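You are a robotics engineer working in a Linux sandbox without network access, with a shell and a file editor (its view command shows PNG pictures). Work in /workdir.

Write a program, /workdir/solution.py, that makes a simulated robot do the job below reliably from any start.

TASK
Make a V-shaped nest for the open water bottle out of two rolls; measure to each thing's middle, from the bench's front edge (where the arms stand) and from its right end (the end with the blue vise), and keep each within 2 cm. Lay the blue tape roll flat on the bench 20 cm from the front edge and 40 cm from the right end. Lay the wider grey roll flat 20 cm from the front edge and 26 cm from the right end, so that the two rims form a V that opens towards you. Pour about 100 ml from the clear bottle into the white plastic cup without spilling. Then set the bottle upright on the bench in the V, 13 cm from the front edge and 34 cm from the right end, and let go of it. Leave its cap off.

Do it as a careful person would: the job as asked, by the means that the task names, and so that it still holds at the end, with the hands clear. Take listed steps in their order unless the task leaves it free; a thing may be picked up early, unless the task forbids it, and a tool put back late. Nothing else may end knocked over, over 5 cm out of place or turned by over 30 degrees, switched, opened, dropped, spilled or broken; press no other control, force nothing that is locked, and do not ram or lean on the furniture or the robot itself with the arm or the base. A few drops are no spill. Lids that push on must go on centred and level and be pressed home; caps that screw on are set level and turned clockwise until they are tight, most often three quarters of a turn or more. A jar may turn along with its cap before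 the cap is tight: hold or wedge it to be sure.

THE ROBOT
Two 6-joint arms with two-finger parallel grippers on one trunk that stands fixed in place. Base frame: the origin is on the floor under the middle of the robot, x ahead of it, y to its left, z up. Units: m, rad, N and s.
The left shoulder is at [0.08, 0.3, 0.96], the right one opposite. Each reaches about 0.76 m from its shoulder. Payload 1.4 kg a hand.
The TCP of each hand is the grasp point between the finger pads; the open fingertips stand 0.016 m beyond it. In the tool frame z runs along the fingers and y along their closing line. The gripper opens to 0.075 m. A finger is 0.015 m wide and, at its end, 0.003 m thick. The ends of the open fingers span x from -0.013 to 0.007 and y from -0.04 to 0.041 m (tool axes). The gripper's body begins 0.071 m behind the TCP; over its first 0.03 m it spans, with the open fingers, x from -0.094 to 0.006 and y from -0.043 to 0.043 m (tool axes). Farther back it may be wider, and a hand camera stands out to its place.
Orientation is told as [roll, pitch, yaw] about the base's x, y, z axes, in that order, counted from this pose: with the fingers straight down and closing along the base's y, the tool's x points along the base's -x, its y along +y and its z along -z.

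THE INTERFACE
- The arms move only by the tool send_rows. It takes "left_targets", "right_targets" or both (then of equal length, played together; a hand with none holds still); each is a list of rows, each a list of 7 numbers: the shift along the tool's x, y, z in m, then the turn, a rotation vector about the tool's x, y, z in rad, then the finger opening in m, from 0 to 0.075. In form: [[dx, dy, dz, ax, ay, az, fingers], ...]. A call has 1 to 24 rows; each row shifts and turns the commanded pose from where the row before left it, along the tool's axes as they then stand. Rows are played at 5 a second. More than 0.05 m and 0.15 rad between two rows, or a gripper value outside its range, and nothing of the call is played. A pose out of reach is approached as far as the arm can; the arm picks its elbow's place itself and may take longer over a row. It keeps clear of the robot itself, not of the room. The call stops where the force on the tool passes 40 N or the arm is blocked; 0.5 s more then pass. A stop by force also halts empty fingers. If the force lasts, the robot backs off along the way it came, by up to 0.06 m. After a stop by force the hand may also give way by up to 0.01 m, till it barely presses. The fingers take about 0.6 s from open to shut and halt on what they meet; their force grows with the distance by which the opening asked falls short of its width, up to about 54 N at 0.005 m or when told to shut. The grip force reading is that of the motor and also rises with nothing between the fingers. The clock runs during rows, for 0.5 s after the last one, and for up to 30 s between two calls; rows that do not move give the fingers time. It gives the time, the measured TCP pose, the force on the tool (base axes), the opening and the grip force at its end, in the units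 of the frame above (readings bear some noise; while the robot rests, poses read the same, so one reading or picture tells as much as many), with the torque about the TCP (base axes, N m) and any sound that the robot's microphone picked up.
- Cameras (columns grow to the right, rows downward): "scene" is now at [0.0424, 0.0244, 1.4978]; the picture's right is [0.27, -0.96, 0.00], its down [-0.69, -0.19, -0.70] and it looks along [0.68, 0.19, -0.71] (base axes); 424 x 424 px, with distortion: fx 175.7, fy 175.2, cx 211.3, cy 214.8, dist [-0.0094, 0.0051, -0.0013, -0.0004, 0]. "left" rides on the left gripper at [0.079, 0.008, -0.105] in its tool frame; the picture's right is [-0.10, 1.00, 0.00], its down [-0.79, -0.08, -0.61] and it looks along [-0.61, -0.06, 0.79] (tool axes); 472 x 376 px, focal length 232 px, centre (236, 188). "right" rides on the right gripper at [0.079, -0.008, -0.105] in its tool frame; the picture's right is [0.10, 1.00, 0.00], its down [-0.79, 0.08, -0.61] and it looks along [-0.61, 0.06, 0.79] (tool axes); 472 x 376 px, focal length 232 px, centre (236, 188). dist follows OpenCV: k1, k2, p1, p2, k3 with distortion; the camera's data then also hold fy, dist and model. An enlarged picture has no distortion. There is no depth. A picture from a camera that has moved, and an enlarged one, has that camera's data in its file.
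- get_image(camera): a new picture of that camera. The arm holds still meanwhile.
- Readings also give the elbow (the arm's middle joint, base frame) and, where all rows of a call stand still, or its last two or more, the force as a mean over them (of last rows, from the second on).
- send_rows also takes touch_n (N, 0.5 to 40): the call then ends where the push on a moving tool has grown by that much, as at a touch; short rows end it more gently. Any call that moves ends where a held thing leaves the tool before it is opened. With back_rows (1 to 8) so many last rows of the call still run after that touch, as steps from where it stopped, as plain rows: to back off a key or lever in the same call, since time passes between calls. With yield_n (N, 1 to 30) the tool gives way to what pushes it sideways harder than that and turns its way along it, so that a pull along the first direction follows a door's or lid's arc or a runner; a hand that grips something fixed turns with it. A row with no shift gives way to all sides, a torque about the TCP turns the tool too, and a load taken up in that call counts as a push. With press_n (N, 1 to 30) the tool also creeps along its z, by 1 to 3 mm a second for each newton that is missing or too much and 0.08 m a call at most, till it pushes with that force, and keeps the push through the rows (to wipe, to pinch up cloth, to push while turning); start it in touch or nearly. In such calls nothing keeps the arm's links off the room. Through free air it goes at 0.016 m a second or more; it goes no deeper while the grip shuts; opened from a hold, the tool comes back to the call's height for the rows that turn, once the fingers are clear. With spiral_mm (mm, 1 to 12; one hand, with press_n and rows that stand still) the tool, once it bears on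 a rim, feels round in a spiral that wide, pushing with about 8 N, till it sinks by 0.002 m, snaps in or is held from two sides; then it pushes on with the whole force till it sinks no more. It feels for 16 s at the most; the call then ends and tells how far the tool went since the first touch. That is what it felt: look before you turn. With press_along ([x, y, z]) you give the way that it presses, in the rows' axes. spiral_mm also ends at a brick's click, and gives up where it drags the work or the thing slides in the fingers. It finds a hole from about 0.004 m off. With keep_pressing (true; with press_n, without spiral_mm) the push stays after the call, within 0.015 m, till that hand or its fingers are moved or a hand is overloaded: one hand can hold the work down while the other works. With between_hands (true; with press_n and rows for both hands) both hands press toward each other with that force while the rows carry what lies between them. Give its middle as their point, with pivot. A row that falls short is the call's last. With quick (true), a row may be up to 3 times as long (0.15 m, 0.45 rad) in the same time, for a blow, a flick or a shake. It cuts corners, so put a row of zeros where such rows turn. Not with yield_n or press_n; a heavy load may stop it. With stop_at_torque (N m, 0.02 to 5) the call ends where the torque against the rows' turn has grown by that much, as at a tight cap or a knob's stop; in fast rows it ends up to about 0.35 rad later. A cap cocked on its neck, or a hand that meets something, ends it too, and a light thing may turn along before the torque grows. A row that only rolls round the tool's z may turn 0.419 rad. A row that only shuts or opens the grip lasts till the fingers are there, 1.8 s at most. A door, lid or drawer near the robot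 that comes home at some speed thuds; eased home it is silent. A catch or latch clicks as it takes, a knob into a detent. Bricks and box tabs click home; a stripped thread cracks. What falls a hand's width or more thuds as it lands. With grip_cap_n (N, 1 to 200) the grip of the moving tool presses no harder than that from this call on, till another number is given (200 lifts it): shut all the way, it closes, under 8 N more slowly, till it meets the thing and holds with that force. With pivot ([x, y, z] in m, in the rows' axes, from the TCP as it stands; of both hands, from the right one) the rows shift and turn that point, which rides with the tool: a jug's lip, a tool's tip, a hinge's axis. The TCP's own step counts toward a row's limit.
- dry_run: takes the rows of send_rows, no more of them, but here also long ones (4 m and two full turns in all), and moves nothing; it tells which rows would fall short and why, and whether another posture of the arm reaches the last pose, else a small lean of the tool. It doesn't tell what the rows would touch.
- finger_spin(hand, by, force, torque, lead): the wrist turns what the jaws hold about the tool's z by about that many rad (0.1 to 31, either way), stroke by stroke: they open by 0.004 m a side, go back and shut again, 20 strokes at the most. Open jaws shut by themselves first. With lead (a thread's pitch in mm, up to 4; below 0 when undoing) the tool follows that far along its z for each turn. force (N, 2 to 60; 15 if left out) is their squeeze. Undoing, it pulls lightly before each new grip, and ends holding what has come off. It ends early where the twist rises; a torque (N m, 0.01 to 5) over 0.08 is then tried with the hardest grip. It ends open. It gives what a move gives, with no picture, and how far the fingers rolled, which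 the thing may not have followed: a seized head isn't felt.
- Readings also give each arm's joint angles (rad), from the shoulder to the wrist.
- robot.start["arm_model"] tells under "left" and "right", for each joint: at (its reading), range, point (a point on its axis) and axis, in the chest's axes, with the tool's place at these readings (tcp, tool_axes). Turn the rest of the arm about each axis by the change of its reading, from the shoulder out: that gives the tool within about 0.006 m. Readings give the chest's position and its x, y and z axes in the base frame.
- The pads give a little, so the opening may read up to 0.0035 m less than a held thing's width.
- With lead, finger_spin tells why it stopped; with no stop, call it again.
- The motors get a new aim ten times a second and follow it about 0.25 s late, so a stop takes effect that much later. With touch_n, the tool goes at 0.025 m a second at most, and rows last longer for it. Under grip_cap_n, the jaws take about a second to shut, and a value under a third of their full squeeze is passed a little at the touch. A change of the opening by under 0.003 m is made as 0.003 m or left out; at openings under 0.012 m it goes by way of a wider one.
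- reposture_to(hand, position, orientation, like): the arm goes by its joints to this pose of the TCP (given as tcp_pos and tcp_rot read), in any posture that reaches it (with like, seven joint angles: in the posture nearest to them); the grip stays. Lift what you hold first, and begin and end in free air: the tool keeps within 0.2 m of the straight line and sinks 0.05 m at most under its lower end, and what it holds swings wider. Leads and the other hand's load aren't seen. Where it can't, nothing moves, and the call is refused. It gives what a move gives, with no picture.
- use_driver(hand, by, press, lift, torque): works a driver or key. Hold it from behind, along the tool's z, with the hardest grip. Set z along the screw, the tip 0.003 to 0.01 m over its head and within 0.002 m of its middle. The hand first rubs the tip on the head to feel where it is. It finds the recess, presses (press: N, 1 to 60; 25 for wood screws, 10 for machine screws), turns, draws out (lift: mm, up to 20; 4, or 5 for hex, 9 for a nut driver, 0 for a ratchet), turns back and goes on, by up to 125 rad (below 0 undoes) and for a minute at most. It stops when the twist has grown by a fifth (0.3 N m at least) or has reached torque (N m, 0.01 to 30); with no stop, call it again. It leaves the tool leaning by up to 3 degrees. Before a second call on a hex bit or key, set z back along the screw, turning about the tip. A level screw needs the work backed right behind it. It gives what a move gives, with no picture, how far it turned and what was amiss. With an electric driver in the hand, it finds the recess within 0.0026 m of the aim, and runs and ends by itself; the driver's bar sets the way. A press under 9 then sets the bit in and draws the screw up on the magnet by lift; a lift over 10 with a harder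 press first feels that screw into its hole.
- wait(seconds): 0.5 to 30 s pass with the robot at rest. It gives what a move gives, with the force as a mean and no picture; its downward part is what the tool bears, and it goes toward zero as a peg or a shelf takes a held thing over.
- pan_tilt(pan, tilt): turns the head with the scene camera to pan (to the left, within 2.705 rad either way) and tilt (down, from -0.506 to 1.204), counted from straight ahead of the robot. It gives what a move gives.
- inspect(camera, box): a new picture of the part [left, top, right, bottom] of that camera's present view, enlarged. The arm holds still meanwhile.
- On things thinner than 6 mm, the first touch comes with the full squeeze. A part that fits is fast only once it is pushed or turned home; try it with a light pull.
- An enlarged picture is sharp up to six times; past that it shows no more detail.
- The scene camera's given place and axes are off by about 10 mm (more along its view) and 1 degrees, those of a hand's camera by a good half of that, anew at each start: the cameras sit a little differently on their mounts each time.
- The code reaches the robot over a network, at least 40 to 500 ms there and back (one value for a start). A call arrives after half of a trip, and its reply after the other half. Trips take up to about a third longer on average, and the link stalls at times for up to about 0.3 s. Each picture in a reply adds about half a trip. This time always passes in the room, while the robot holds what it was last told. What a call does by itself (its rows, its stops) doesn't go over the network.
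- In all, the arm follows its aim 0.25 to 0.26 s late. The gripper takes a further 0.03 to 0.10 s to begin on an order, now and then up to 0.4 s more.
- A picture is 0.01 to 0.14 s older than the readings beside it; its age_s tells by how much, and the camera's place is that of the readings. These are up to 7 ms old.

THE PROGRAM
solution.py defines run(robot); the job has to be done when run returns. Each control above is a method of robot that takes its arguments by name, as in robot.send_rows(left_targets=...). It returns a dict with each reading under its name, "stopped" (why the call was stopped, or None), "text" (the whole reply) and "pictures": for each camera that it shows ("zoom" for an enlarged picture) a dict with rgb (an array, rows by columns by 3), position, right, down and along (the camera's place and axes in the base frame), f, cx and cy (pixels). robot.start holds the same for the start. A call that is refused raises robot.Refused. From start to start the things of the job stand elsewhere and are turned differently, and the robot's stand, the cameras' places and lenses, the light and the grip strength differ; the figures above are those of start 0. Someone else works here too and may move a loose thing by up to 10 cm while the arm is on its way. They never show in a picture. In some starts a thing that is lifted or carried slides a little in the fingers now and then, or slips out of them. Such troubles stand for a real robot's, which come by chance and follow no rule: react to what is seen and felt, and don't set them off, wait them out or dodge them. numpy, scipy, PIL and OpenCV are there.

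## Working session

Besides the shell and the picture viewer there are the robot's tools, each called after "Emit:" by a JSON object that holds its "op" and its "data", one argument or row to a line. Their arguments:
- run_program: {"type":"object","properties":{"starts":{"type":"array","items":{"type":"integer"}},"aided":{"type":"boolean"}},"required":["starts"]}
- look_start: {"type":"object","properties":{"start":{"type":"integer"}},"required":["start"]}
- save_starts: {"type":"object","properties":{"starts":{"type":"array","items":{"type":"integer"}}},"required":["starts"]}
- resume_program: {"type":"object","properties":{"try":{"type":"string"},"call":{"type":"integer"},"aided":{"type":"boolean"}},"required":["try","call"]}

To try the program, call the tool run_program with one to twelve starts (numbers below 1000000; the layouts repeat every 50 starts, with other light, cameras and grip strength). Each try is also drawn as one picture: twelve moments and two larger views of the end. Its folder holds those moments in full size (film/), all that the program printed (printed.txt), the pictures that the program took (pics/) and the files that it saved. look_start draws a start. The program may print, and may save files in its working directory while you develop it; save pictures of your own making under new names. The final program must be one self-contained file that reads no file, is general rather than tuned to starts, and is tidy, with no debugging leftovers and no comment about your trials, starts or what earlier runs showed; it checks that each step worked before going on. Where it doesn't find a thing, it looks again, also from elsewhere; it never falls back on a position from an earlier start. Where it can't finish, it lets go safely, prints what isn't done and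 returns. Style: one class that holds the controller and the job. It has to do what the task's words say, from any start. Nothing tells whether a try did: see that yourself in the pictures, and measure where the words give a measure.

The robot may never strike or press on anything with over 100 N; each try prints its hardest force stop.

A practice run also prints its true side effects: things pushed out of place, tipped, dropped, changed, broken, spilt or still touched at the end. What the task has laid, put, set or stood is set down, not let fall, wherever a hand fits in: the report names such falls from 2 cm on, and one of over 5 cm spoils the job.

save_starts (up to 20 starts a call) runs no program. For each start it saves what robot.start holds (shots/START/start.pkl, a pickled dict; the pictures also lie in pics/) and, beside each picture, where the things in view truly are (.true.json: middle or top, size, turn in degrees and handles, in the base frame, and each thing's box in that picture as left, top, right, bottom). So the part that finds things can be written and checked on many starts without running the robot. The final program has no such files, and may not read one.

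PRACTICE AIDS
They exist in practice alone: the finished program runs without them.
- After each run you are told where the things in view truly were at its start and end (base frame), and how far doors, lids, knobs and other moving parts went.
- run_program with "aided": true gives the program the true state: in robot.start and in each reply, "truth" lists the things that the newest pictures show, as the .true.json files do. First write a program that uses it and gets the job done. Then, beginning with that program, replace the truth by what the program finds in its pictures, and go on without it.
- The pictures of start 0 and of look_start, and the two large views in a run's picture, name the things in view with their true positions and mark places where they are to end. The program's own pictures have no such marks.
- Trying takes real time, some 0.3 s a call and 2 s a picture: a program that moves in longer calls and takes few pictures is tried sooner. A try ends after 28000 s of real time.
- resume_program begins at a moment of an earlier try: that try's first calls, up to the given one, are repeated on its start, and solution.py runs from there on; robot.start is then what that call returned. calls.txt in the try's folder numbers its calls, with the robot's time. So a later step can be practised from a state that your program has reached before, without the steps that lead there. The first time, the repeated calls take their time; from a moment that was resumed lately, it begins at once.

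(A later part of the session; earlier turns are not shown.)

```bash
cd /workdir; cat src/a_head.py src/b_arm.py
```

```text
"""Lay two rolls as a V, pour 100 ml from the bottle into the cup, stand the bottle in the V.

The hand cameras survey the bench first; that also tells how far each arm truly lies from its
readings. Then one hand works while the camera of the other watches and measures.
Lengths are in metres and angles in radians, in the base frame.
"""
from collections import Counter
from contextlib import suppress
from functools import partial
from itertools import combinations, islice, product
from types import SimpleNamespace

import cv2
import numpy as np
from scipy import ndimage, sparse
from scipy.optimize import minimize
from scipy.sparse import csgraph
from scipy.sparse.linalg import splu
from scipy.spatial import cKDTree
from scipy.spatial.transform import Rotation

# The job. Places are (from the bench's front edge, from its right end).
GOALS = {"tape": (0.20, 0.40), "grey": (0.20, 0.26), "bottle": (0.13, 0.34)}
TOLERANCE = 0.02
CUP_LEEWAY = 0.05
POUR_ML, ENOUGH_ML = 100.0, 88.0
MOST_STEPS = 30

# The bench and the things on it.
BENCH_Z = 0.86
LIPPING = 0.004  # the strip on the top's front edge, which the measures leave out
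MAP_SHAPE, MAP_STEP = (125, 250), 0.004
CLUTTER_HEIGHT = 0.045
THINGS = ("tape", "grey", "cup", "bottle")
RADIUS = {"tape": 0.056, "grey": 0.070, "cup": 0.039, "bottle": 0.032}
HEIGHT = {"tape": 0.036, "grey": 0.022, "cup": 0.085, "bottle": 0.213}
REACH = {"tape": 0.685, "grey": 0.655, "cup": 0.728, "bottle": 0.745}
# How well a thing's outline must fit the pictures; things are sought in this order.
LEAST_FIT = {"bottle": 0.38, "tape": 0.55, "grey": 0.52, "cup": 0.35}
# Circles that show as edges: radius, height, and whether the far half shows too from above.
CIRCLES = {
    "tape": [(0.056, 0.036, True), (0.038, 0.036, True), (0.056, 0.0, False)],
    "grey": [(0.070, 0.022, True), (0.028, 0.022, True), (0.070, 0.0, False)],
    "cup": [(0.0408, 0.085, True), (0.0365, 0.0, False)],
    "bottle": [(0.0322, 0.0595, False), (0.0322, 0.1095, False), (0.030, 0.0005, False),
               (0.016, 0.197, False)],
}
# Flanks that show as edges: radius and height at their lower and at their upper end.
FLANKS = {
    "tape": [(0.056, 0.0, 0.056, 0.036)],
    "grey": [(0.070, 0.0, 0.070, 0.022)],
    "cup": [(0.0365, 0.0, 0.0412, 0.085)],
    "bottle": [(0.032, 0.01, 0.032, 0.06), (0.032, 0.06, 0.032, 0.11), (0.032, 0.11, 0.032, 0.14)],
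}

# How each thing is held. Rolls and cup are pinched by the wall, at a radius, no deeper than a depth
# and along no more than a chord. Then the jaws' opening before, their width (give or take) and
# force on it, its weight, the tool's pitches in degrees (best first), and the way in (back, up).
FROM_ABOVE = ((0.04, 0.065), (0.0, 0.055), (0.0, 0.033), (0.0, 0.0))
FROM_BEHIND = ((0.085, 0.025), (0.06, 0.0), (0.035, 0.0), (0.0, 0.0))
HOLDS = {
    "tape": SimpleNamespace(wall=0.045, depth=0.027, chord=0.04, opening=0.05,
                            width=0.023, give=0.007, force=40, weight=1.0,
                            pitches=(42, 35, 48, 28, 53, 57), way=FROM_ABOVE),
    "grey": SimpleNamespace(wall=0.048, depth=0.019, chord=0.036, opening=0.07,
                            width=0.044, give=0.008, force=50, weight=1.5,
                            pitches=(32, 40, 25, 47), way=FROM_ABOVE),
    "cup": SimpleNamespace(wall=0.038, depth=0.025, chord=0.04, opening=0.04,
                           width=0.007, give=0.0055, force=20, weight=0.2,
                           pitches=(45, 52, 36, 58, 64, 70, 76), way=FROM_ABOVE),
    "bottle": SimpleNamespace(wall=0.0, opening=0.075,
                              width=0.0625, give=0.003, force=40, weight=4.0,
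                              pitches=(80, 73, 66, 58, 50), way=FROM_BEHIND),
}
FIRST_TILT, MOST_TILT = 56.0, 88.0
CUP_FLOOR, CUP_INSIDE, CUP_FLARE = 0.004, 0.035, 0.055
LEVELS = np.arange(CUP_FLOOR, 0.06, 0.00025)
LIFT = 0.014
POUR_HEIGHT = 0.14
BOTTLE_BALLS = np.array([[0.02, 0.035], [0.05, 0.034], [0.08, 0.034], [0.11, 0.034], [0.138, 0.032],
                         [0.162, 0.023], [0.182, 0.016], [0.199, 0.018]])
ROOM = 0.008
MOVE_COST = 1.5

# The arms. Joints: swing, shoulder, elbow, wrist pitch, wrist yaw, roll.
HANDS = ("left", "right")
OTHER = {"left": "right", "right": "left"}
SIDE = {"left": 1.0, "right": -1.0}
BASE = {hand: np.array([0.06, 0.3 * SIDE[hand], 0.96]) for hand in HANDS}
JOINT_MIN = np.array([-1.4, -1.5, 0.3, -1.53, -1.53, -2.05])
JOINT_MAX = np.array([1.4, 2.05, 3.05, 1.53, 1.53, 2.05])
JOINT_MARGIN = np.array([0.06, 0.06, 0.15, 0.06, 0.06, 0.06])
STIFFNESS = np.array([80.0, 80.0, 80.0, 10.0, 10.0, 10.0])
FRICTION = np.radians([0.2, 0.5, 0.55, 0.5, 0.2, 0.25])
OPEN = 0.075
EX, EY, EZ = AXES = np.eye(3)
SKEW = np.cross(AXES[:, None], AXES)
FINGERS_AHEAD = np.array([[0.0, 0.0, 1.0], [0.0, 1.0, 0.0], [-1.0, 0.0, 0.0]])
# Balls that fill out the hand, in tool axes: x, y, z, radius. A finger's y counts from its pad.
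FINGER_BALLS = np.array([
    [-0.003, 0.002, 0.009, 0.008], [-0.005, 0.003, -0.003, 0.011], [-0.005, 0.005, -0.018, 0.012],
    [-0.026, 0.004, -0.016, 0.012], [-0.004, 0.007, -0.038, 0.013], [-0.025, 0.006, -0.038, 0.013],
    [-0.046, 0.006, -0.036, 0.013], [-0.066, 0.007, -0.046, 0.012], [-0.001, 0.012, -0.064, 0.014],
    [-0.028, 0.012, -0.064, 0.015], [-0.055, 0.012, -0.064, 0.015], [-0.082, 0.012, -0.061, 0.016]])
PALM_BALLS = np.array(
    [[x, y, -0.088, 0.019] for x in (-0.01, -0.046, -0.082) for y in (-0.028, 0.0, 0.028)]
    + [[-0.044, 0.0, z, 0.038] for z in (-0.13, -0.165, -0.2)])
CAMERA_BALLS = np.array([[0.04, 0.0, -0.11, 0.012], [0.082, 0.0, -0.11, 0.02]])

# An arm's faults, and how large they may be: joint offsets, its camera's shift and turn, its shift.
FAULT_SPREAD = np.array([0.01] * 3 + [0.04] * 3 + [0.007] * 3 + [0.01] * 3 + [0.012, 0.005, 0.005])
PLAY_SPREAD = 0.005
ANCHOR = np.array([-0.4, 0.0, 1.2])

# Postures of the right arm, mirrored for the left, that look at the bench from above it.
SURVEY = np.array([
    [0.10, -0.26, 1.48, 1.34, 0.48, 0.16],
    [0.60, -0.33, 1.29, 1.42, 0.00, 0.23],
    [0.42, -0.22, 1.06, 1.39, -0.41, -0.83],
    [0.85, -0.24, 1.35, 1.38, -0.70, -1.77],
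    [0.10, 0.45, 0.95, 0.55, 0.00, -0.60],
    [0.03, 0.10, 0.88, 1.42, 1.02, 1.08],
    [0.10, -0.15, 0.65, 1.42, 0.65, 1.88],
])


class NestJob:
    """The controller and the job."""

    def __init__(self, robot):
        self.robot = robot
        self.reading = robot.start
        self.random = np.random.default_rng(0)
        self.opening = dict.fromkeys(HANDS, OPEN)
        self.command = {hand: self.joints(hand) for hand in HANDS}
        self.aim, self.load, self.slack, self.trim, self.mount = {}, {}, {}, {}, {}
        for hand in HANDS:
            self.take_over(hand)
            tcp, axes = self.tool_reading(hand)
            picture = robot.start["pictures"][hand]
            lens = np.array([picture["right"], picture["down"], picture["along"]]).T
            self.mount[hand] = (axes.T @ (picture["position"] - tcp),
                                Rotation.from_matrix(axes.T @ lens).as_matrix())
        self.fault = {hand: np.zeros(15) for hand in HANDS}
        self.bench = np.zeros(3)
        self.place, self.final, self.done = {}, {}, []
        self.mishaps, self.set_downs, self.misjudged = Counter(), Counter(), {}
        self.cup_home, self.cup_leeway = None, CUP_LEEWAY
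        self.grip = None
        self.poured = 0.0

    # ------------------------------------------------------------------ kinematics

    @staticmethod
    def about(axis, angle):
        """Rotation matrices about unit axes."""
        skew, angle = axis.dot(SKEW), np.asarray(angle)[..., None, None]
        return AXES + np.sin(angle) * skew + (1 - np.cos(angle)) * (skew @ skew)

    def turn(self, vector):
        """Rotation matrices of rotation vectors."""
        angle = np.linalg.norm(vector, axis=-1)
        return self.about(vector / (angle[..., None] + 1e-15), angle)

    def attitude(self, heading, pitch):
        """Tool axes with level jaws; at pitch 0 the fingers point straight down."""
        return self.about(EZ, heading) @ self.about(EY, np.pi / 2 - pitch) @ FINGERS_AHEAD

    def forward(self, hand, joints):
        """The TCP, the tool's axes, the elbow and the wrist at these joint angles."""
        swing, shoulder, bend, pitch, yaw, roll = np.moveaxis(joints, -1, 0)
        axes = self.about(EZ, swing)
        point = BASE[hand] + axes @ [0.02, 0, 0]
        axes = axes @ self.about(EY, shoulder)
        elbow = point + axes @ [0, 0, 0.264]
        axes = axes @ self.about(EY, bend - np.pi / 2)
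        wrist = elbow + axes @ [0.245, 0, 0.06]
        axes = axes @ self.about(EY, pitch)
        point = wrist + axes @ [0.074, 0, 0]
        axes = axes @ self.about(EZ, yaw) @ self.about(EX, roll)
        return point + axes @ [0.1663, 0, -0.044], axes @ FINGERS_AHEAD, elbow, wrist

    def inverse(self, hand, tcp, axes):
        """Joint angles for a tool pose; out of reach, the elbow comes out straight or folded."""
        x, y, z = np.moveaxis(tcp - axes @ [0.044, 0, 0.1663] - BASE[hand], -1, 0)
        swing = np.arctan2(y, x)
        rest = self.about(EZ, -swing) @ axes @ FINGERS_AHEAD.T
        yaw = np.arcsin(np.clip(rest[..., 1, 0], -1, 1))
        slope = np.arctan2(-rest[..., 2, 0], rest[..., 0, 0])
        rest = self.about(EZ, -yaw) @ self.about(EY, -slope) @ rest
        roll = np.arctan2(rest[..., 2, 1], rest[..., 1, 1])
        out = np.hypot(x, y) - 0.02 - 0.074 * np.cos(slope)
        rise = z + 0.074 * np.sin(slope)
        upper, lower = 0.264, np.hypot(0.245, 0.06)
        knee = np.arccos(np.clip((out ** 2 + rise ** 2 - upper ** 2 - lower ** 2)
                                 / (2 * upper * lower), -1, 1))
        shoulder = (np.arctan2(out, rise)
                    - np.arctan2(lower * np.sin(knee), upper + lower * np.cos(knee)))
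        bend = knee + np.arctan2(0.06, 0.245)
        return np.stack([swing, shoulder, bend, slope - shoulder - bend + np.pi / 2, yaw, roll], -1)

    def tool_reading(self, hand):
        """The TCP and the tool's axes as the robot reads them."""
        turned = Rotation.from_euler("xyz", self.reading[hand + "_tcp_rot"]).as_matrix()
        return np.array(self.reading[hand + "_tcp_pos"]), turned @ np.diag([-1.0, 1.0, -1.0])

    def joints(self, hand):
        """The joint angles as the motors read them."""
        return self.inverse(hand, *self.tool_reading(hand))

    def pose_at(self, hand, joints):
        """Where the tool truly is when the motors read these angles."""
        tcp, axes = self.forward(hand, joints + self.fault[hand][:6])[:2]
        return tcp + self.fault[hand][12:], axes

    def joints_for(self, hand, tcp, axes):
        """What the motors must read for the tool to be truly at this pose."""
        return self.inverse(hand, tcp - self.fault[hand][12:], axes) - self.fault[hand][:6]

    def sag(self, hand, joints):
        """How far each joint gives for a newton of weight in the hand."""
        probes = joints[..., None, :] + 1e-5 * np.eye(7, 6, -1)
        height = self.forward(hand, probes)[0][..., 2]
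        return (height[..., 1:] - height[..., :1]) / 1e-5 / STIFFNESS

    # ------------------------------------------------------------------ motion

    def take_over(self, hand):
        """Make the pose that the arm has its aim, with nothing added for friction or load."""
        self.aim[hand], self.load[hand] = self.joints(hand), 0.0
        self.slack[hand], self.trim[hand] = np.zeros(6), np.zeros(6)

    def halt(self, hand):
        """Have the robot and the program both go on from where the arm is."""
        self.take_over(hand)
        self.command[hand] = self.aim[hand]
        with suppress(self.robot.Refused):
            self.reading = self.robot.reposture_to(
                hand=hand, position=self.reading[hand + "_tcp_pos"],
                orientation=self.reading[hand + "_tcp_rot"], like=self.reading[hand + "_joint angles"])

    def rows_along(self, hand, path, load):
        """Rows that lead the soft joints along a path, allowing for friction and for the load."""
        commands = [self.command[hand]]
        loads = np.linspace(self.load[hand], load, len(path) + 1)[1:]
        for aim, lift in zip(path, loads[:, None] * self.sag(hand, path)):
            step = aim - self.aim[hand]
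            self.slack[hand] = np.clip(self.slack[hand] + step / 0.003, -1, 1)
            if not load:
                self.trim[hand] = self.trim[hand] * np.exp(-np.abs(step).max() / 0.2)
            self.aim[hand] = aim
            lead = FRICTION * self.slack[hand] + self.trim[hand] + lift
            commands.append(np.clip(aim + lead, JOINT_MIN, JOINT_MAX))
        self.command[hand], self.load[hand] = commands[-1], load
        while True:
            tcp, axes = self.forward(hand, np.array(commands))[:2]
            shifts = np.einsum("nji,nj->ni", axes[:-1], np.diff(tcp, axis=0))
            turns = Rotation.from_matrix(axes[:-1].transpose(0, 2, 1) @ axes[1:]).as_rotvec()
            size = np.maximum(np.linalg.norm(shifts, axis=1) / 0.048,
                              np.linalg.norm(turns, axis=1) / 0.145)
            if size.max() < 1:
                return np.hstack([shifts, turns]).tolist()
            at = size.argmax()
            commands.insert(at + 1, (commands[at] + commands[at + 1]) / 2)

    def play(self, paths, load=None, rest=1, **options):
        """Lead each hand along its joint path; `load` is the weight it carries by the end."""
        rows = {hand: self.rows_along(hand, np.atleast_2d(path),
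                                      self.load[hand] if load is None else load)
                for hand, path in paths.items()}
        count = max(map(len, rows.values())) + rest
        for hand, steps in rows.items():
            steps += [[0.0] * 6] * (count - len(steps))
            rows[hand] = [step + [float(self.opening[hand])] for step in steps]
        for first in range(0, count, 24):
            self.reading = self.robot.send_rows(
                **{hand + "_targets": rows[hand][first:first + 24] for hand in rows}, **options)
            stopped = self.reading["stopped"] or ""
            if stopped or "out of reach" in self.reading["text"]:
                for hand in rows:
                    if self.load[hand] and "blocked" in stopped:
                        # The robot has dropped the lead that bore the load, and the arm is sinking.
                        self.command[hand], self.trim[hand] = self.aim[hand], np.zeros(6)
                    else:
                        self.halt(hand)
                raise RuntimeError(stopped or "a pose was out of reach")

    def swing(self, hand, goal, pace=0.03):
        """A path straight in the joints, with the tool going about `pace` a row."""
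        start = self.aim[hand]
        tcp, axes = self.forward(hand, np.linspace(start, goal, 9))[:2]
        travel = np.linalg.norm(np.diff(tcp, axis=0), axis=1).sum()
        turned = Rotation.from_matrix(axes[:-1].transpose(0, 2, 1) @ axes[1:]).magnitude().sum()
        count = int(max(travel, turned / 3.5, np.abs(goal - start).max() / 3.5) / pace) + 1
        return np.linspace(start, goal, count + 1)[1:]

    def line(self, hand, tcp, axes, pace):
        """A path along which the tool goes straight to a pose, about `pace` a row."""
        start, facing = self.pose_at(hand, self.aim[hand])
        twist = Rotation.from_matrix(axes @ facing.T).as_rotvec()
        count = int(max(np.linalg.norm(tcp - start), np.linalg.norm(twist) / 4) / pace) + 1
        share = np.linspace(0, 1, count + 1)[1:, None]
        return self.joints_for(hand, start + share * (tcp - start),
                               self.turn(share * twist) @ facing)

    def correct(self, hand):
        """Add most of what the joints lack to their next commands."""
        lack = self.aim[hand] - self.joints(hand)
        self.trim[hand] = np.clip(self.trim[hand] + 0.8 * lack, -0.05, 0.05)

    def lag(self, hand):
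        """How far the tool is from where it was sent."""
        return self.pose_at(hand, self.joints(hand))[0] - self.pose_at(hand, self.aim[hand])[0]

    def settle(self, hand, within, tries=5):
        """Nudge the arm in free air until the tool is where it should be."""
        for _ in range(tries):
            if (np.linalg.norm(self.lag(hand)) < within
                    and np.abs(self.aim[hand] - self.joints(hand)).max() < 8 * within):
                return
            self.correct(hand)
            self.play({hand: self.aim[hand]})

    def creep(self, hand, path, stride=4):
        """Follow a path closely, correcting the joints every few rows."""
        for first in range(0, len(path), stride):
            if first:
                self.correct(hand)
            self.play({hand: path[first:first + stride]})

    def travel(self, hand, goal):
        """Take an empty hand to a posture through free air."""
        if np.abs(goal - self.aim[hand]).max() > 1e-6:
            self.play({hand: self.swing(hand, self.route(hand, goal))}, rest=0)
            self.play({hand: self.swing(hand, goal)}, rest=2)
            if np.abs(self.joints(hand) - goal).max() > 0.12:
                self.halt(hand)
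                raise RuntimeError("the %s arm fell short of its aim" % hand)

    def set_jaws(self, hand, opening, **options):
        """Open or shut the jaws, and give them time."""
        self.opening[hand] = opening
        self.play({hand: self.aim[hand]}, rest=5, **options)
```

```bash
cd /workdir; cat src/c_see.py
```

```text
    # ------------------------------------------------------------------ pictures

    def camera_at(self, hand, joints, fault):
        """The place and the axes (right, down, along) of a hand's camera."""
        tcp, axes = self.forward(hand, joints + fault[:6])[:2]
        shift, lens = self.mount[hand]
        return tcp + fault[12:] + axes @ (shift + fault[6:9]), axes @ self.turn(fault[9:12]) @ lens

    @staticmethod
    def project(view, points):
        """The pixels of points; what lies behind the camera falls far outside the picture."""
        local = (points - view.eye) @ view.axes
        return view.centre + view.focal * local[..., :2] / np.maximum(local[..., 2:], 1e-4)

    @staticmethod
    def hand_balls(opening):
        """The balls of the fingers, the palm and the camera, in that order."""
        finger = FINGER_BALLS + [0, opening / 2, 0, 0]
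        return np.vstack([finger, finger * [1, -1, 1, 1], PALM_BALLS, CAMERA_BALLS])

    def arm_balls(self, hand, joints, opening):
        """The middles and the radii of balls that fill out the hand and the forearm."""
        tcp, axes, elbow, wrist = self.forward(hand, joints + self.fault[hand][:6])
        balls = self.hand_balls(opening)
        middles = tcp[..., None, :] + balls[:, :3] @ np.swapaxes(axes, -1, -2)
        forearm = np.linspace(wrist, elbow, 6, axis=-2)
        return (np.concatenate([middles, forearm], -2) + self.fault[hand][12:],
                np.concatenate([balls[:, 3], np.full(6, 0.045)]))

    def photograph(self, hand, blur=1.0):
        """A picture from a hand, with its camera's pose by the readings."""
        picture = self.robot.get_image(camera=hand)["pictures"][hand]
        view = self.prepare(picture, blur)
        view.hand, view.joints, view.close_ups = hand, self.joints(hand), {}
        view.play, view.leeway = np.zeros(6), PLAY_SPREAD
        view.arms = {arm: (self.joints(arm), self.reading[arm + "_gripper_width"]) for arm in HANDS}
        view.eye, view.axes = self.camera_at(hand, view.joints, self.fault[hand])
        self.mask_arms(view)
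        grey = cv2.cvtColor(picture["rgb"], cv2.COLOR_RGB2GRAY)
        spots, looks = cv2.SIFT_create(contrastThreshold=0.02).detectAndCompute(
            grey, view.free.astype(np.uint8))
        view.spots = np.array([spot.pt for spot in spots]).reshape(-1, 2) - 0.25
        view.looks = np.sqrt(looks / looks.sum(1, keepdims=True)) if spots else np.zeros((0, 128))
        return view

    def close_up(self, view, name):
        """An enlarged picture of a thing, taken while the camera is still where it took the view."""
        pixels = self.project(view, self.outline(name, self.place[name], view.eye, 24)[0])
        frame = np.array(view.free.shape[::-1])
        size = frame * np.clip(1.25 * (np.ptp(pixels, axis=0) / frame).max(), 1 / 6, 1)
        corner = np.clip((pixels.min(0) + pixels.max(0) - size) / 2, 0, frame - size)
        box = np.concatenate([corner, corner + size]).astype(int).tolist()
        close = self.prepare(self.robot.inspect(camera=view.hand, box=box)["pictures"]["zoom"])
        grid = np.stack(np.indices(close.grain.shape)[::-1], -1)
        close.free = self.lookup(view.free, view.centre + (grid - close.centre) * view.focal / close.focal)
        close.free[[0, -1]] = close.free[:, [0, -1]] = False
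        close.eye, close.axes = view.eye, view.axes
        return close

    @staticmethod
    def prepare(picture, blur=1.0):
        """A smoothed picture, and the direction of its edges as a doubled angle."""
        image = cv2.GaussianBlur(picture["rgb"].astype(np.float32), (0, 0), 0.7)
        slope = (cv2.Sobel(image, -1, 1, 0) + 1j * cv2.Sobel(image, -1, 0, 1)) / 8
        square = ndimage.gaussian_filter((slope ** 2).sum(2), blur)
        power = ndimage.gaussian_filter((np.abs(slope) ** 2).sum(2), blur)
        return SimpleNamespace(image=image, grain=square / (power + 25.0 / blur), focal=picture["f"],
                               centre=np.array([picture["cx"], picture["cy"]]))

    def mask_arms(self, view):
        """Mark the pixels that neither arm covers."""
        free = np.ones(view.image.shape[:2], np.uint8)
        for hand, (joints, opening) in view.arms.items():
            middles, radii = self.arm_balls(hand, joints, opening)
            count = 2 * len(FINGER_BALLS) if hand == view.hand else None
            depths = (middles - view.eye) @ view.axes[:, 2]
            for pixel, depth, radius in list(zip(self.project(view, middles), depths, radii))[:count]:
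                if depth > 0.03:
                    cv2.circle(free, tuple(map(int, pixel)), int(view.focal * radius / depth) + 3, 0, -1)
        free[[0, 1, -2, -1]] = free[:, [0, 1, -2, -1]] = free[275:, 75:-75] = 0
        view.free = free > 0

    @staticmethod
    def lookup(table, pixels):
        """The entries of a picture-shaped table at pixels, from its border where they miss it."""
        columns, rows = np.moveaxis(np.rint(pixels), -1, 0)
        return table[np.clip(rows, 0, table.shape[0] - 1).astype(int),
                     np.clip(columns, 0, table.shape[1] - 1).astype(int)]

    def unhidden(self, eye, points, but=()):
        """Which points none of the known things hides from the eye."""
        seen = np.ones(points.shape[:-1], bool)
        ray = eye - points
        for name, place in self.place.items():
            if name not in but:
                top = np.clip((BENCH_Z + HEIGHT[name] - points[..., 2]) / ray[..., 2], 0, 1)
                top[ray[..., 2] < 0] = 1
                apart = place - points[..., :2]
                share = np.clip((apart * ray[..., :2]).sum(-1) / (ray[..., :2] ** 2).sum(-1), 0, top)
                miss = np.linalg.norm(apart - share[..., None] * ray[..., :2], axis=-1)
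                seen &= (top == 0) | (miss > RADIUS[name] + 0.003)
        return seen

    def fingertips(self, views):
        """Where the open fingers end in one hand's pictures, as (tool points, pixels)."""
        bright = np.log(np.max([view.image.max(2) for view in views], axis=0) + 20)
        shift, lens = self.mount[views[0].hand]
        camera = SimpleNamespace(eye=shift, axes=lens, focal=views[0].focal, centre=views[0].centre)
        tips, pixels = [], []
        for side in (1, -1):
            wedge = np.array([[-0.001, 0.0, 0.016], [-0.001, 0.002, 0.016], [0.007, 0.008, -0.015],
                              [-0.028, 0.0, -0.015]])
            wedge = (wedge + [0, OPEN / 2, 0]) * [1, side, 1]
            corners = self.project(camera, wedge)
            column, row = corners[0].astype(int)
            pattern = np.full((29, 29), 255, np.uint8)
            cv2.fillConvexPoly(pattern, np.int32((corners - [column - 14, row - 8]) * 16), 0, cv2.LINE_AA, 4)
            fit = cv2.matchTemplate(bright[row - 38:row + 51, column - 44:column + 45],
                                    np.float32(pattern), cv2.TM_CCOEFF_NORMED)
            _, best, _, at = cv2.minMaxLoc(cv2.resize(fit, None, fx=5, fy=5, interpolation=cv2.INTER_CUBIC))
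            if best > 0.7:
                tips.append([0.003, side * OPEN / 2, 0.018])
                pixels.append(corners[0] + (np.array(at) - 2) / 5 - 30)
        return np.reshape(tips, (-1, 3)), np.reshape(pixels, (-1, 2))

    # ------------------------------------------------------------------ outlines

    @staticmethod
    def outline(name, places, eye, count):
        """Points on the edges that a thing shows to the eye, and the edges' directions there."""
        toward = eye[:2] - places
        bearing = np.arctan2(toward[..., 1:], toward[..., :1])
        distance = np.linalg.norm(toward, axis=-1, keepdims=True)
        parts = []
        for radius, height, whole in CIRCLES[name]:
            whole = whole and eye[2] > BENCH_Z + height + 0.01
            share = np.linspace(-1, 1, count if whole else count // 2, endpoint=False) + 1 / count
            angle = bearing + share * (np.pi if whole else 1.3)
            parts.append(np.broadcast_arrays(angle, radius, height, 0.0, 1.0, 0.0))
        for low_radius, low, high_radius, high in FLANKS[name]:
            share = np.linspace(0.1, 0.9, max(2, int(count * (high - low) / 0.3)))
            radius = low_radius + share * (high_radius - low_radius)
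            for side in (1, -1):
                angle = bearing + side * np.arccos(np.minimum(radius / distance, 1))
                parts.append(np.broadcast_arrays(angle, radius, low + share * (high - low),
                                                 (high_radius - low_radius) / (high - low), 0.0, 1.0))
        angle, radius, height, flare, around, up = np.concatenate(parts, axis=-1)
        cos, sin = np.cos(angle), np.sin(angle)
        return (np.stack([places[..., :1] + radius * cos, places[..., 1:] + radius * sin,
                          BENCH_Z + height], -1),
                np.stack([flare * cos - around * sin, flare * sin + around * cos, up], -1))

    def on_bench(self, measures, bench=None):
        """Base-frame places for distances from the front edge and from the right end."""
        front, end, skew = self.bench if bench is None else bench
        return [front, end] + np.asarray(measures) @ self.about(EZ, skew)[:2, :2].T

    @staticmethod
    def raised(places, height=0.0):
        """The points at a height above places on the bench."""
        places = np.asarray(places)
        return np.concatenate([places, np.full(places.shape[:-1] + (1,), BENCH_Z + height)], -1)

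    def agreement(self, view, points, directions, but=()):
        """How well the picture's edges run along an outline at each point, and which show."""
        pixels = self.project(view, points)
        along = (self.project(view, points + 1e-4 * directions) - pixels) @ [1, 1j]
        seen = self.lookup(view.free, pixels) & self.unhidden(view.eye, points, but)
        across = -along.conj() / (along + 1e-12)
        return (self.lookup(view.grain, pixels) * across).real * seen, seen

    def search(self, name, views, middle, reach, step):
        """The place within `reach` of `middle` that best fits a thing's outline, and how well."""
        offsets = [np.arange(-half, half + step / 2, step) for half in np.broadcast_to(reach, 2)]
        places = middle + np.stack(np.meshgrid(*offsets, indexing="ij"), -1)
        total = weight = 0.0
        for view in views:
            fit, seen = self.agreement(view, *self.outline(name, places, view.eye, 24), (name,))
            total = total + fit.mean(-1)
            weight = weight + seen.mean(-1)
        score = total / np.maximum(weight, 0.4 * len(views))
        for other in self.place.keys() - {name, self.holds()}:
            score *= np.linalg.norm(places - self.place[other], axis=-1) > RADIUS[name] + RADIUS[other] - 0.02
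        best = np.unravel_index(score.argmax(), score.shape)
        return places[best], score[best]

    def edge_points(self, view, points, directions, but, reach):
        """For the outline's points that show: the nearest strong edge's pixel and its normal."""
        pixels = self.project(view, points)
        along = self.project(view, points + 1e-4 * directions) - pixels
        normals = along[:, ::-1] * [-1, 1] / (np.linalg.norm(along, axis=1, keepdims=True) + 1e-12)
        offsets = np.arange(-reach - 0.5, reach + 0.6, 0.25)
        probes = pixels[:, None] + offsets[:, None] * normals[:, None]
        profile = cv2.remap(view.image, np.float32(probes), None, cv2.INTER_CUBIC)
        strength = np.linalg.norm(profile[:, 4:] - profile[:, :-4], axis=2)
        offsets = offsets[2:-2]
        peaks = strength == ndimage.maximum_filter1d(strength, 5, axis=1)
        best = (peaks * np.sqrt(strength) * np.exp(-(offsets / reach) ** 2)).argmax(1)
        inner, each = np.clip(best, 1, len(offsets) - 2), np.arange(len(points))
        before, peak, after = (strength[each, inner + step] for step in (-1, 0, 1))
        fine = offsets[inner] + 0.125 * (after - before) / (2 * peak - before - after + 1e-6)
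        good = ((best == inner) & (peak > 6) & self.lookup(view.free, pixels)
                & self.unhidden(view.eye, points, but))
        return good, pixels + fine[:, None] * normals, normals

    def gather_edges(self, views, names, reach):
        """Edges of the bench and the named things: view, owner, point on it, pixel and normal."""
        found = [np.zeros((0, 9))]
        for index, view in enumerate(views):
            for owner, name in enumerate(names):
                close = view.close_ups.get(name, view)
                close.eye, close.axes, zoom = view.eye, view.axes, close.focal / view.focal
                points, directions = self.outline(name, self.place[name], view.eye, 48)
                good, pixels, normals = self.edge_points(close, points, directions, (name,),
                                                         reach * zoom ** 0.6)
                pixels = view.centre + (pixels - close.centre) / zoom
                points[:, :2] -= self.place[name]
                found.append(np.c_[np.tile([index, owner], (len(good), 1)), points, pixels, normals][good])
            for axis, length in enumerate((0.5, 0.9) if len(views) > 1 else ()):
                measures = np.outer(np.arange(0.01, length, 0.015), np.eye(2)[axis])
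                good, pixels, normals = self.edge_points(
                    view, self.raised(self.on_bench(measures)), np.eye(3)[axis], (), reach)
                found.append(np.c_[np.tile([index, -1], (len(good), 1)), self.raised(measures),
                                   pixels, normals][good])
        found = np.vstack(found)
        return found[:, 0].astype(int), found[:, 1].astype(int), found[:, 2:5], found[:, 5:7], found[:, 7:]

    # ------------------------------------------------------------------ calibration

    @staticmethod
    def pair_up(looks, others):
        """Indices of the spots in two sets that look like each other and like no third."""
        if min(len(looks), len(others)) < 2:
            return np.zeros(0, int), np.zeros(0, int)
        unlike = 1 - looks @ others.T
        best = unlike.argmin(1)
        first, second = np.partition(unlike, 1, axis=1)[:, :2].T
        good = (first < 0.56 * second) & (unlike.argmin(0)[best] == np.arange(len(best)))
        return np.flatnonzero(good), best[good]

    def track(self, views):
        """Landmarks that three views or more show: for each sighting its view, spot and landmark."""
        starts = np.cumsum([0] + [len(view.spots) for view in views])
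        links = [np.zeros((2, 0), int)]
        for i, one in enumerate(views):
            for k, two in enumerate(views[:i]):
                ours, theirs = self.pair_up(one.looks, two.looks)
                if len(ours) >= 15:
                    _, good = cv2.findEssentialMat(one.spots[ours], two.spots[theirs], one.focal,
                                                   tuple(one.centre), cv2.RANSAC, 0.999, 1.0)
                    if good is not None and (good > 0).sum() >= 15:
                        links.append(np.array([starts[i] + ours, starts[k] + theirs])[:, good[:, 0] > 0])
        links = np.hstack(links)
        graph = sparse.coo_matrix((np.ones(links.shape[1]), tuple(links)), (starts[-1],) * 2)
        groups = csgraph.connected_components(graph, directed=False)[1]
        owner = np.repeat(np.arange(len(views)), np.diff(starts))
        sightings = np.bincount(groups)
        distinct = np.bincount(np.unique(np.c_[groups, owner], axis=0)[:, 0])
        keep = np.flatnonzero(((sightings >= 3) & (sightings == distinct))[groups])
        _, first, landmark = np.unique(groups[keep], return_index=True, return_inverse=True)
        spots = np.vstack([view.spots for view in views])[keep]
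        self.looks = np.vstack([view.looks for view in views])[keep], landmark
        guesses = np.array([views[index].eye + views[index].axes
                            @ np.append((spot - views[index].centre) / views[index].focal, 1)
                            for index, spot in zip(owner[keep][first], spots[first])]) - ANCHOR
        self.landmarks = np.c_[guesses[:, 1:], np.ones(len(guesses))] / np.maximum(guesses[:, :1], 0.1)
        return owner[keep], landmark, spots

    @staticmethod
    def rays_to(landmarks, eyes):
        """A landmark is kept as its two slopes and its inverse depth, seen from ANCHOR along x."""
        return np.c_[np.ones(len(landmarks)), landmarks[:, :2]] + landmarks[:, 2:] * (ANCHOR - eyes)

    def adjust(self, views, sightings, names, schedule, tips=None):
        """Fit the cameras' poses and the named things' places to landmarks and edges.

        `names` tells for each thing how far off its place may be. Each round of the schedule gives
        the pixels by which landmarks and edges may be off. With `tips` this is the survey: the
        arms' faults, the bench and the landmarks are fitted too.
        """
        survey = tips is not None
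        seen_in, landmark, spots = sightings
        joints = np.array([view.joints for view in views])
        left = np.array([view.hand == "left" for view in views])
        focal, centre = views[0].focal, views[0].centre
        state = np.concatenate([self.fault["left"], self.fault["right"], self.bench,
                                *[self.place[name] for name in names], *[view.play for view in views]])
        spread = np.concatenate([np.tile(FAULT_SPREAD, 2) * survey, np.array([0.1, 0.1, 0.01]) * survey,
                                 np.repeat(list(names.values()), 2),
                                 np.repeat([view.leeway for view in views], 6)])
        places = slice(33, 33 + 2 * len(names))
        expected = np.zeros(len(state))
        expected[30:32], expected[places] = state[30:32], state[places]
        free = np.flatnonzero(spread)

        def cameras(state):
            eyes, axes = np.zeros((len(views), 3)), np.zeros((len(views), 3, 3))
            truly = joints + state[places.stop:].reshape(-1, 6)
            for hand, own, fault in zip(HANDS, (left, ~left), (state[:15], state[15:30])):
                eyes[own], axes[own] = self.camera_at(hand, truly[own], fault)
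            return eyes, axes

        def pixels_of(rays, axes):
            local = np.einsum("...i,...ij->...j", rays, axes)
            return centre + focal * local[:, :2] / local[:, 2:]

        def misses(state, landmarks):
            eyes, axes = cameras(state)
            rays = self.rays_to(landmarks[landmark], eyes[seen_in])
            parts = [(pixels_of(rays, axes[seen_in]) - spots).ravel()]
            if edges:
                index, owner, points, pixels, normals = edges
                points = points.copy()
                points[:, :2] += np.append(state[places], [0, 0]).reshape(-1, 2)[owner]
                points[owner < 0, :2] = self.on_bench(points[owner < 0, :2], state[30:33])
                parts.append(((pixels_of(points - eyes[index], axes[index]) - pixels) * normals).sum(1))
            for hand, fault in zip(HANDS, (state[:15], state[15:30])) if survey else ():
                (shift, lens), (points, pixels) = self.mount[hand], tips[hand]
                parts.append((pixels_of(points - shift - fault[6:9], self.turn(fault[9:12]) @ lens)
                              - pixels).ravel())
            return np.concatenate(parts)

        count = 2 * len(spots)
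        for spot_slack, edge_reach in schedule:
            edges = edge_reach and self.gather_edges(views, names, edge_reach)
            miss = misses(state, self.landmarks)
            slopes = np.array([misses(state + nudge, self.landmarks) - miss
                               for nudge in 1e-6 * np.eye(len(state))[free]]).T / 1e-6
            weight = np.full(len(miss), 4.0)
            weight[:count] = np.repeat(4 / (spot_slack ** 2 + (miss[:count].reshape(-1, 2) ** 2).sum(1)), 2)
            if edges:
                part = slice(count, count + len(edges[0]))
                weight[part] = 1 / ((0.2 * edge_reach) ** 2 + miss[part] ** 2)
            normal = slopes.T @ (weight[:, None] * slopes) + np.diag(spread[free] ** -2.0)
            pull = slopes.T @ (weight * miss) + (state - expected)[free] / spread[free] ** 2
            if survey:
                own = np.array([(misses(state, self.landmarks + nudge) - miss)[:count]
                                for nudge in 1e-6 * np.eye(3)]).T / 1e-6
                columns = 3 * np.repeat(landmark, 2)[:, None] + np.arange(3)
                own = sparse.csr_matrix((own.ravel(), columns.ravel(), 3 * np.arange(count + 1)))
                weighted = own.T @ sparse.diags(weight[:count])
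                solve = splu((weighted @ own + 0.1 * sparse.identity(own.shape[1])).tocsc()).solve
                coupling, own_pull = weighted @ slopes[:count], weighted @ miss[:count]
                normal -= coupling.T @ solve(coupling)
                pull -= coupling.T @ solve(own_pull)
            step = -np.linalg.solve(normal, pull)
            if survey:
                self.landmarks -= solve(own_pull + coupling @ step).reshape(-1, 3)
            state[free] += step
            self.fault = {"left": state[:15].copy(), "right": state[15:30].copy()}
            self.bench = state[30:33].copy()
            self.place.update(zip(names, state[places].reshape(-1, 2).copy()))
            for view, play, eye, axes in zip(views, state[places.stop:].reshape(-1, 6), *cameras(state)):
                view.play, view.eye, view.axes = play.copy(), eye, axes
        return np.linalg.norm(miss[:count].reshape(-1, 2), axis=1)

    def find_bench(self, views):
        """Find the front edge and the right end of the bench, as the lines that fit best."""
        for axis, tries, span in ((0, (0.25, 0.55), (-0.2, 0.4)), (1, (-0.6, -0.1), (0.5, 0.8))):
            across, along = np.meshgrid(np.arange(*tries, 0.002), np.arange(*span, 0.015), indexing="ij")
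            points = self.raised(np.stack([along, across] if axis else [across, along], -1))
            fit, seen = np.sum([self.agreement(view, points, np.eye(3)[1 - axis]) for view in views], (0, 3))
            score = fit / np.maximum(seen, 0.2 * len(views) * along.shape[1])
            if score.max() < 0.4:
                raise RuntimeError("the edges of the bench were not found")
            self.bench[axis] = across[score.argmax(), 0]

    def map_clutter(self, views):
        """Map how far each spot of the bench is from stuff that has no part in the job."""
        measures = np.stack(np.indices(MAP_SHAPE), -1) * MAP_STEP
        points = self.raised(self.on_bench(measures))
        bare = (measures < 0.02).any(-1)
        for view in views:
            pixels = self.project(view, points)
            flat = np.log(cv2.remap(view.image, np.float32(pixels), None, cv2.INTER_LINEAR) + 20)
            detail = np.linalg.norm(cv2.Laplacian(cv2.GaussianBlur(flat, (0, 0), 0.8), -1), axis=2)
            plain = (self.lookup(view.free, pixels) & self.unhidden(view.eye, points)
                     & (ndimage.maximum_filter(detail, 2) < 0.025))
            if plain.any():
                hue = flat[..., ::2] - flat[..., 1:2]
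                plain &= np.linalg.norm(hue - np.median(hue[plain], axis=0), axis=2) < 0.25
                bare |= self.large_patches(ndimage.binary_opening(plain, iterations=2), 0.013)
        for name, place in self.place.items():
            bare |= np.linalg.norm(points[..., :2] - place, axis=2) < RADIUS[name] + 0.025
        clutter = self.large_patches(ndimage.binary_opening(~bare, np.ones((7, 7))), 0.005)
        self.clutter = ndimage.distance_transform_edt(~clutter) * MAP_STEP

    @staticmethod
    def large_patches(marked, area):
        """The marked cells of the map that hang together over more than an area."""
        patches = ndimage.label(marked)[0]
        return marked & (np.bincount(patches.ravel())[patches] * MAP_STEP ** 2 > area)

    def sightings_in(self, views):
        """The landmarks of the survey that show in later views, in the form that `track` gives."""
        looks, landmarks = self.looks
        found = [np.zeros((0, 4))]
        for index, view in enumerate(views):
            pixels = self.project(view, view.eye + self.rays_to(self.landmarks, view.eye))[landmarks]
            near = np.abs(view.spots[:, None] - pixels).max(2) < 10
            alike = near * (view.looks @ looks.T)
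            good = alike.max(1) > 0.92
            found.append(np.c_[np.full(len(good), index), landmarks[alike.argmax(1)], view.spots][good])
        found = np.vstack(found)
        return found[:, 0].astype(int), found[:, 1].astype(int), found[:, 2:]

    def keep_fixed_landmarks(self, misses):
        """Forget the sightings that fit badly, and those of the things that will be moved."""
        looks, landmarks = self.looks
        points = ANCHOR + self.rays_to(self.landmarks, ANCHOR) / np.maximum(self.landmarks[:, 2:], 1e-3)
        fixed = np.bincount(landmarks, misses < 1) >= 3
        for name, place in self.place.items():
            fixed &= np.linalg.norm(points[:, :2] - place, axis=1) > RADIUS[name] + 0.03
        keep = fixed[landmarks] & (misses < 1)
        self.looks = looks[keep], landmarks[keep]
```

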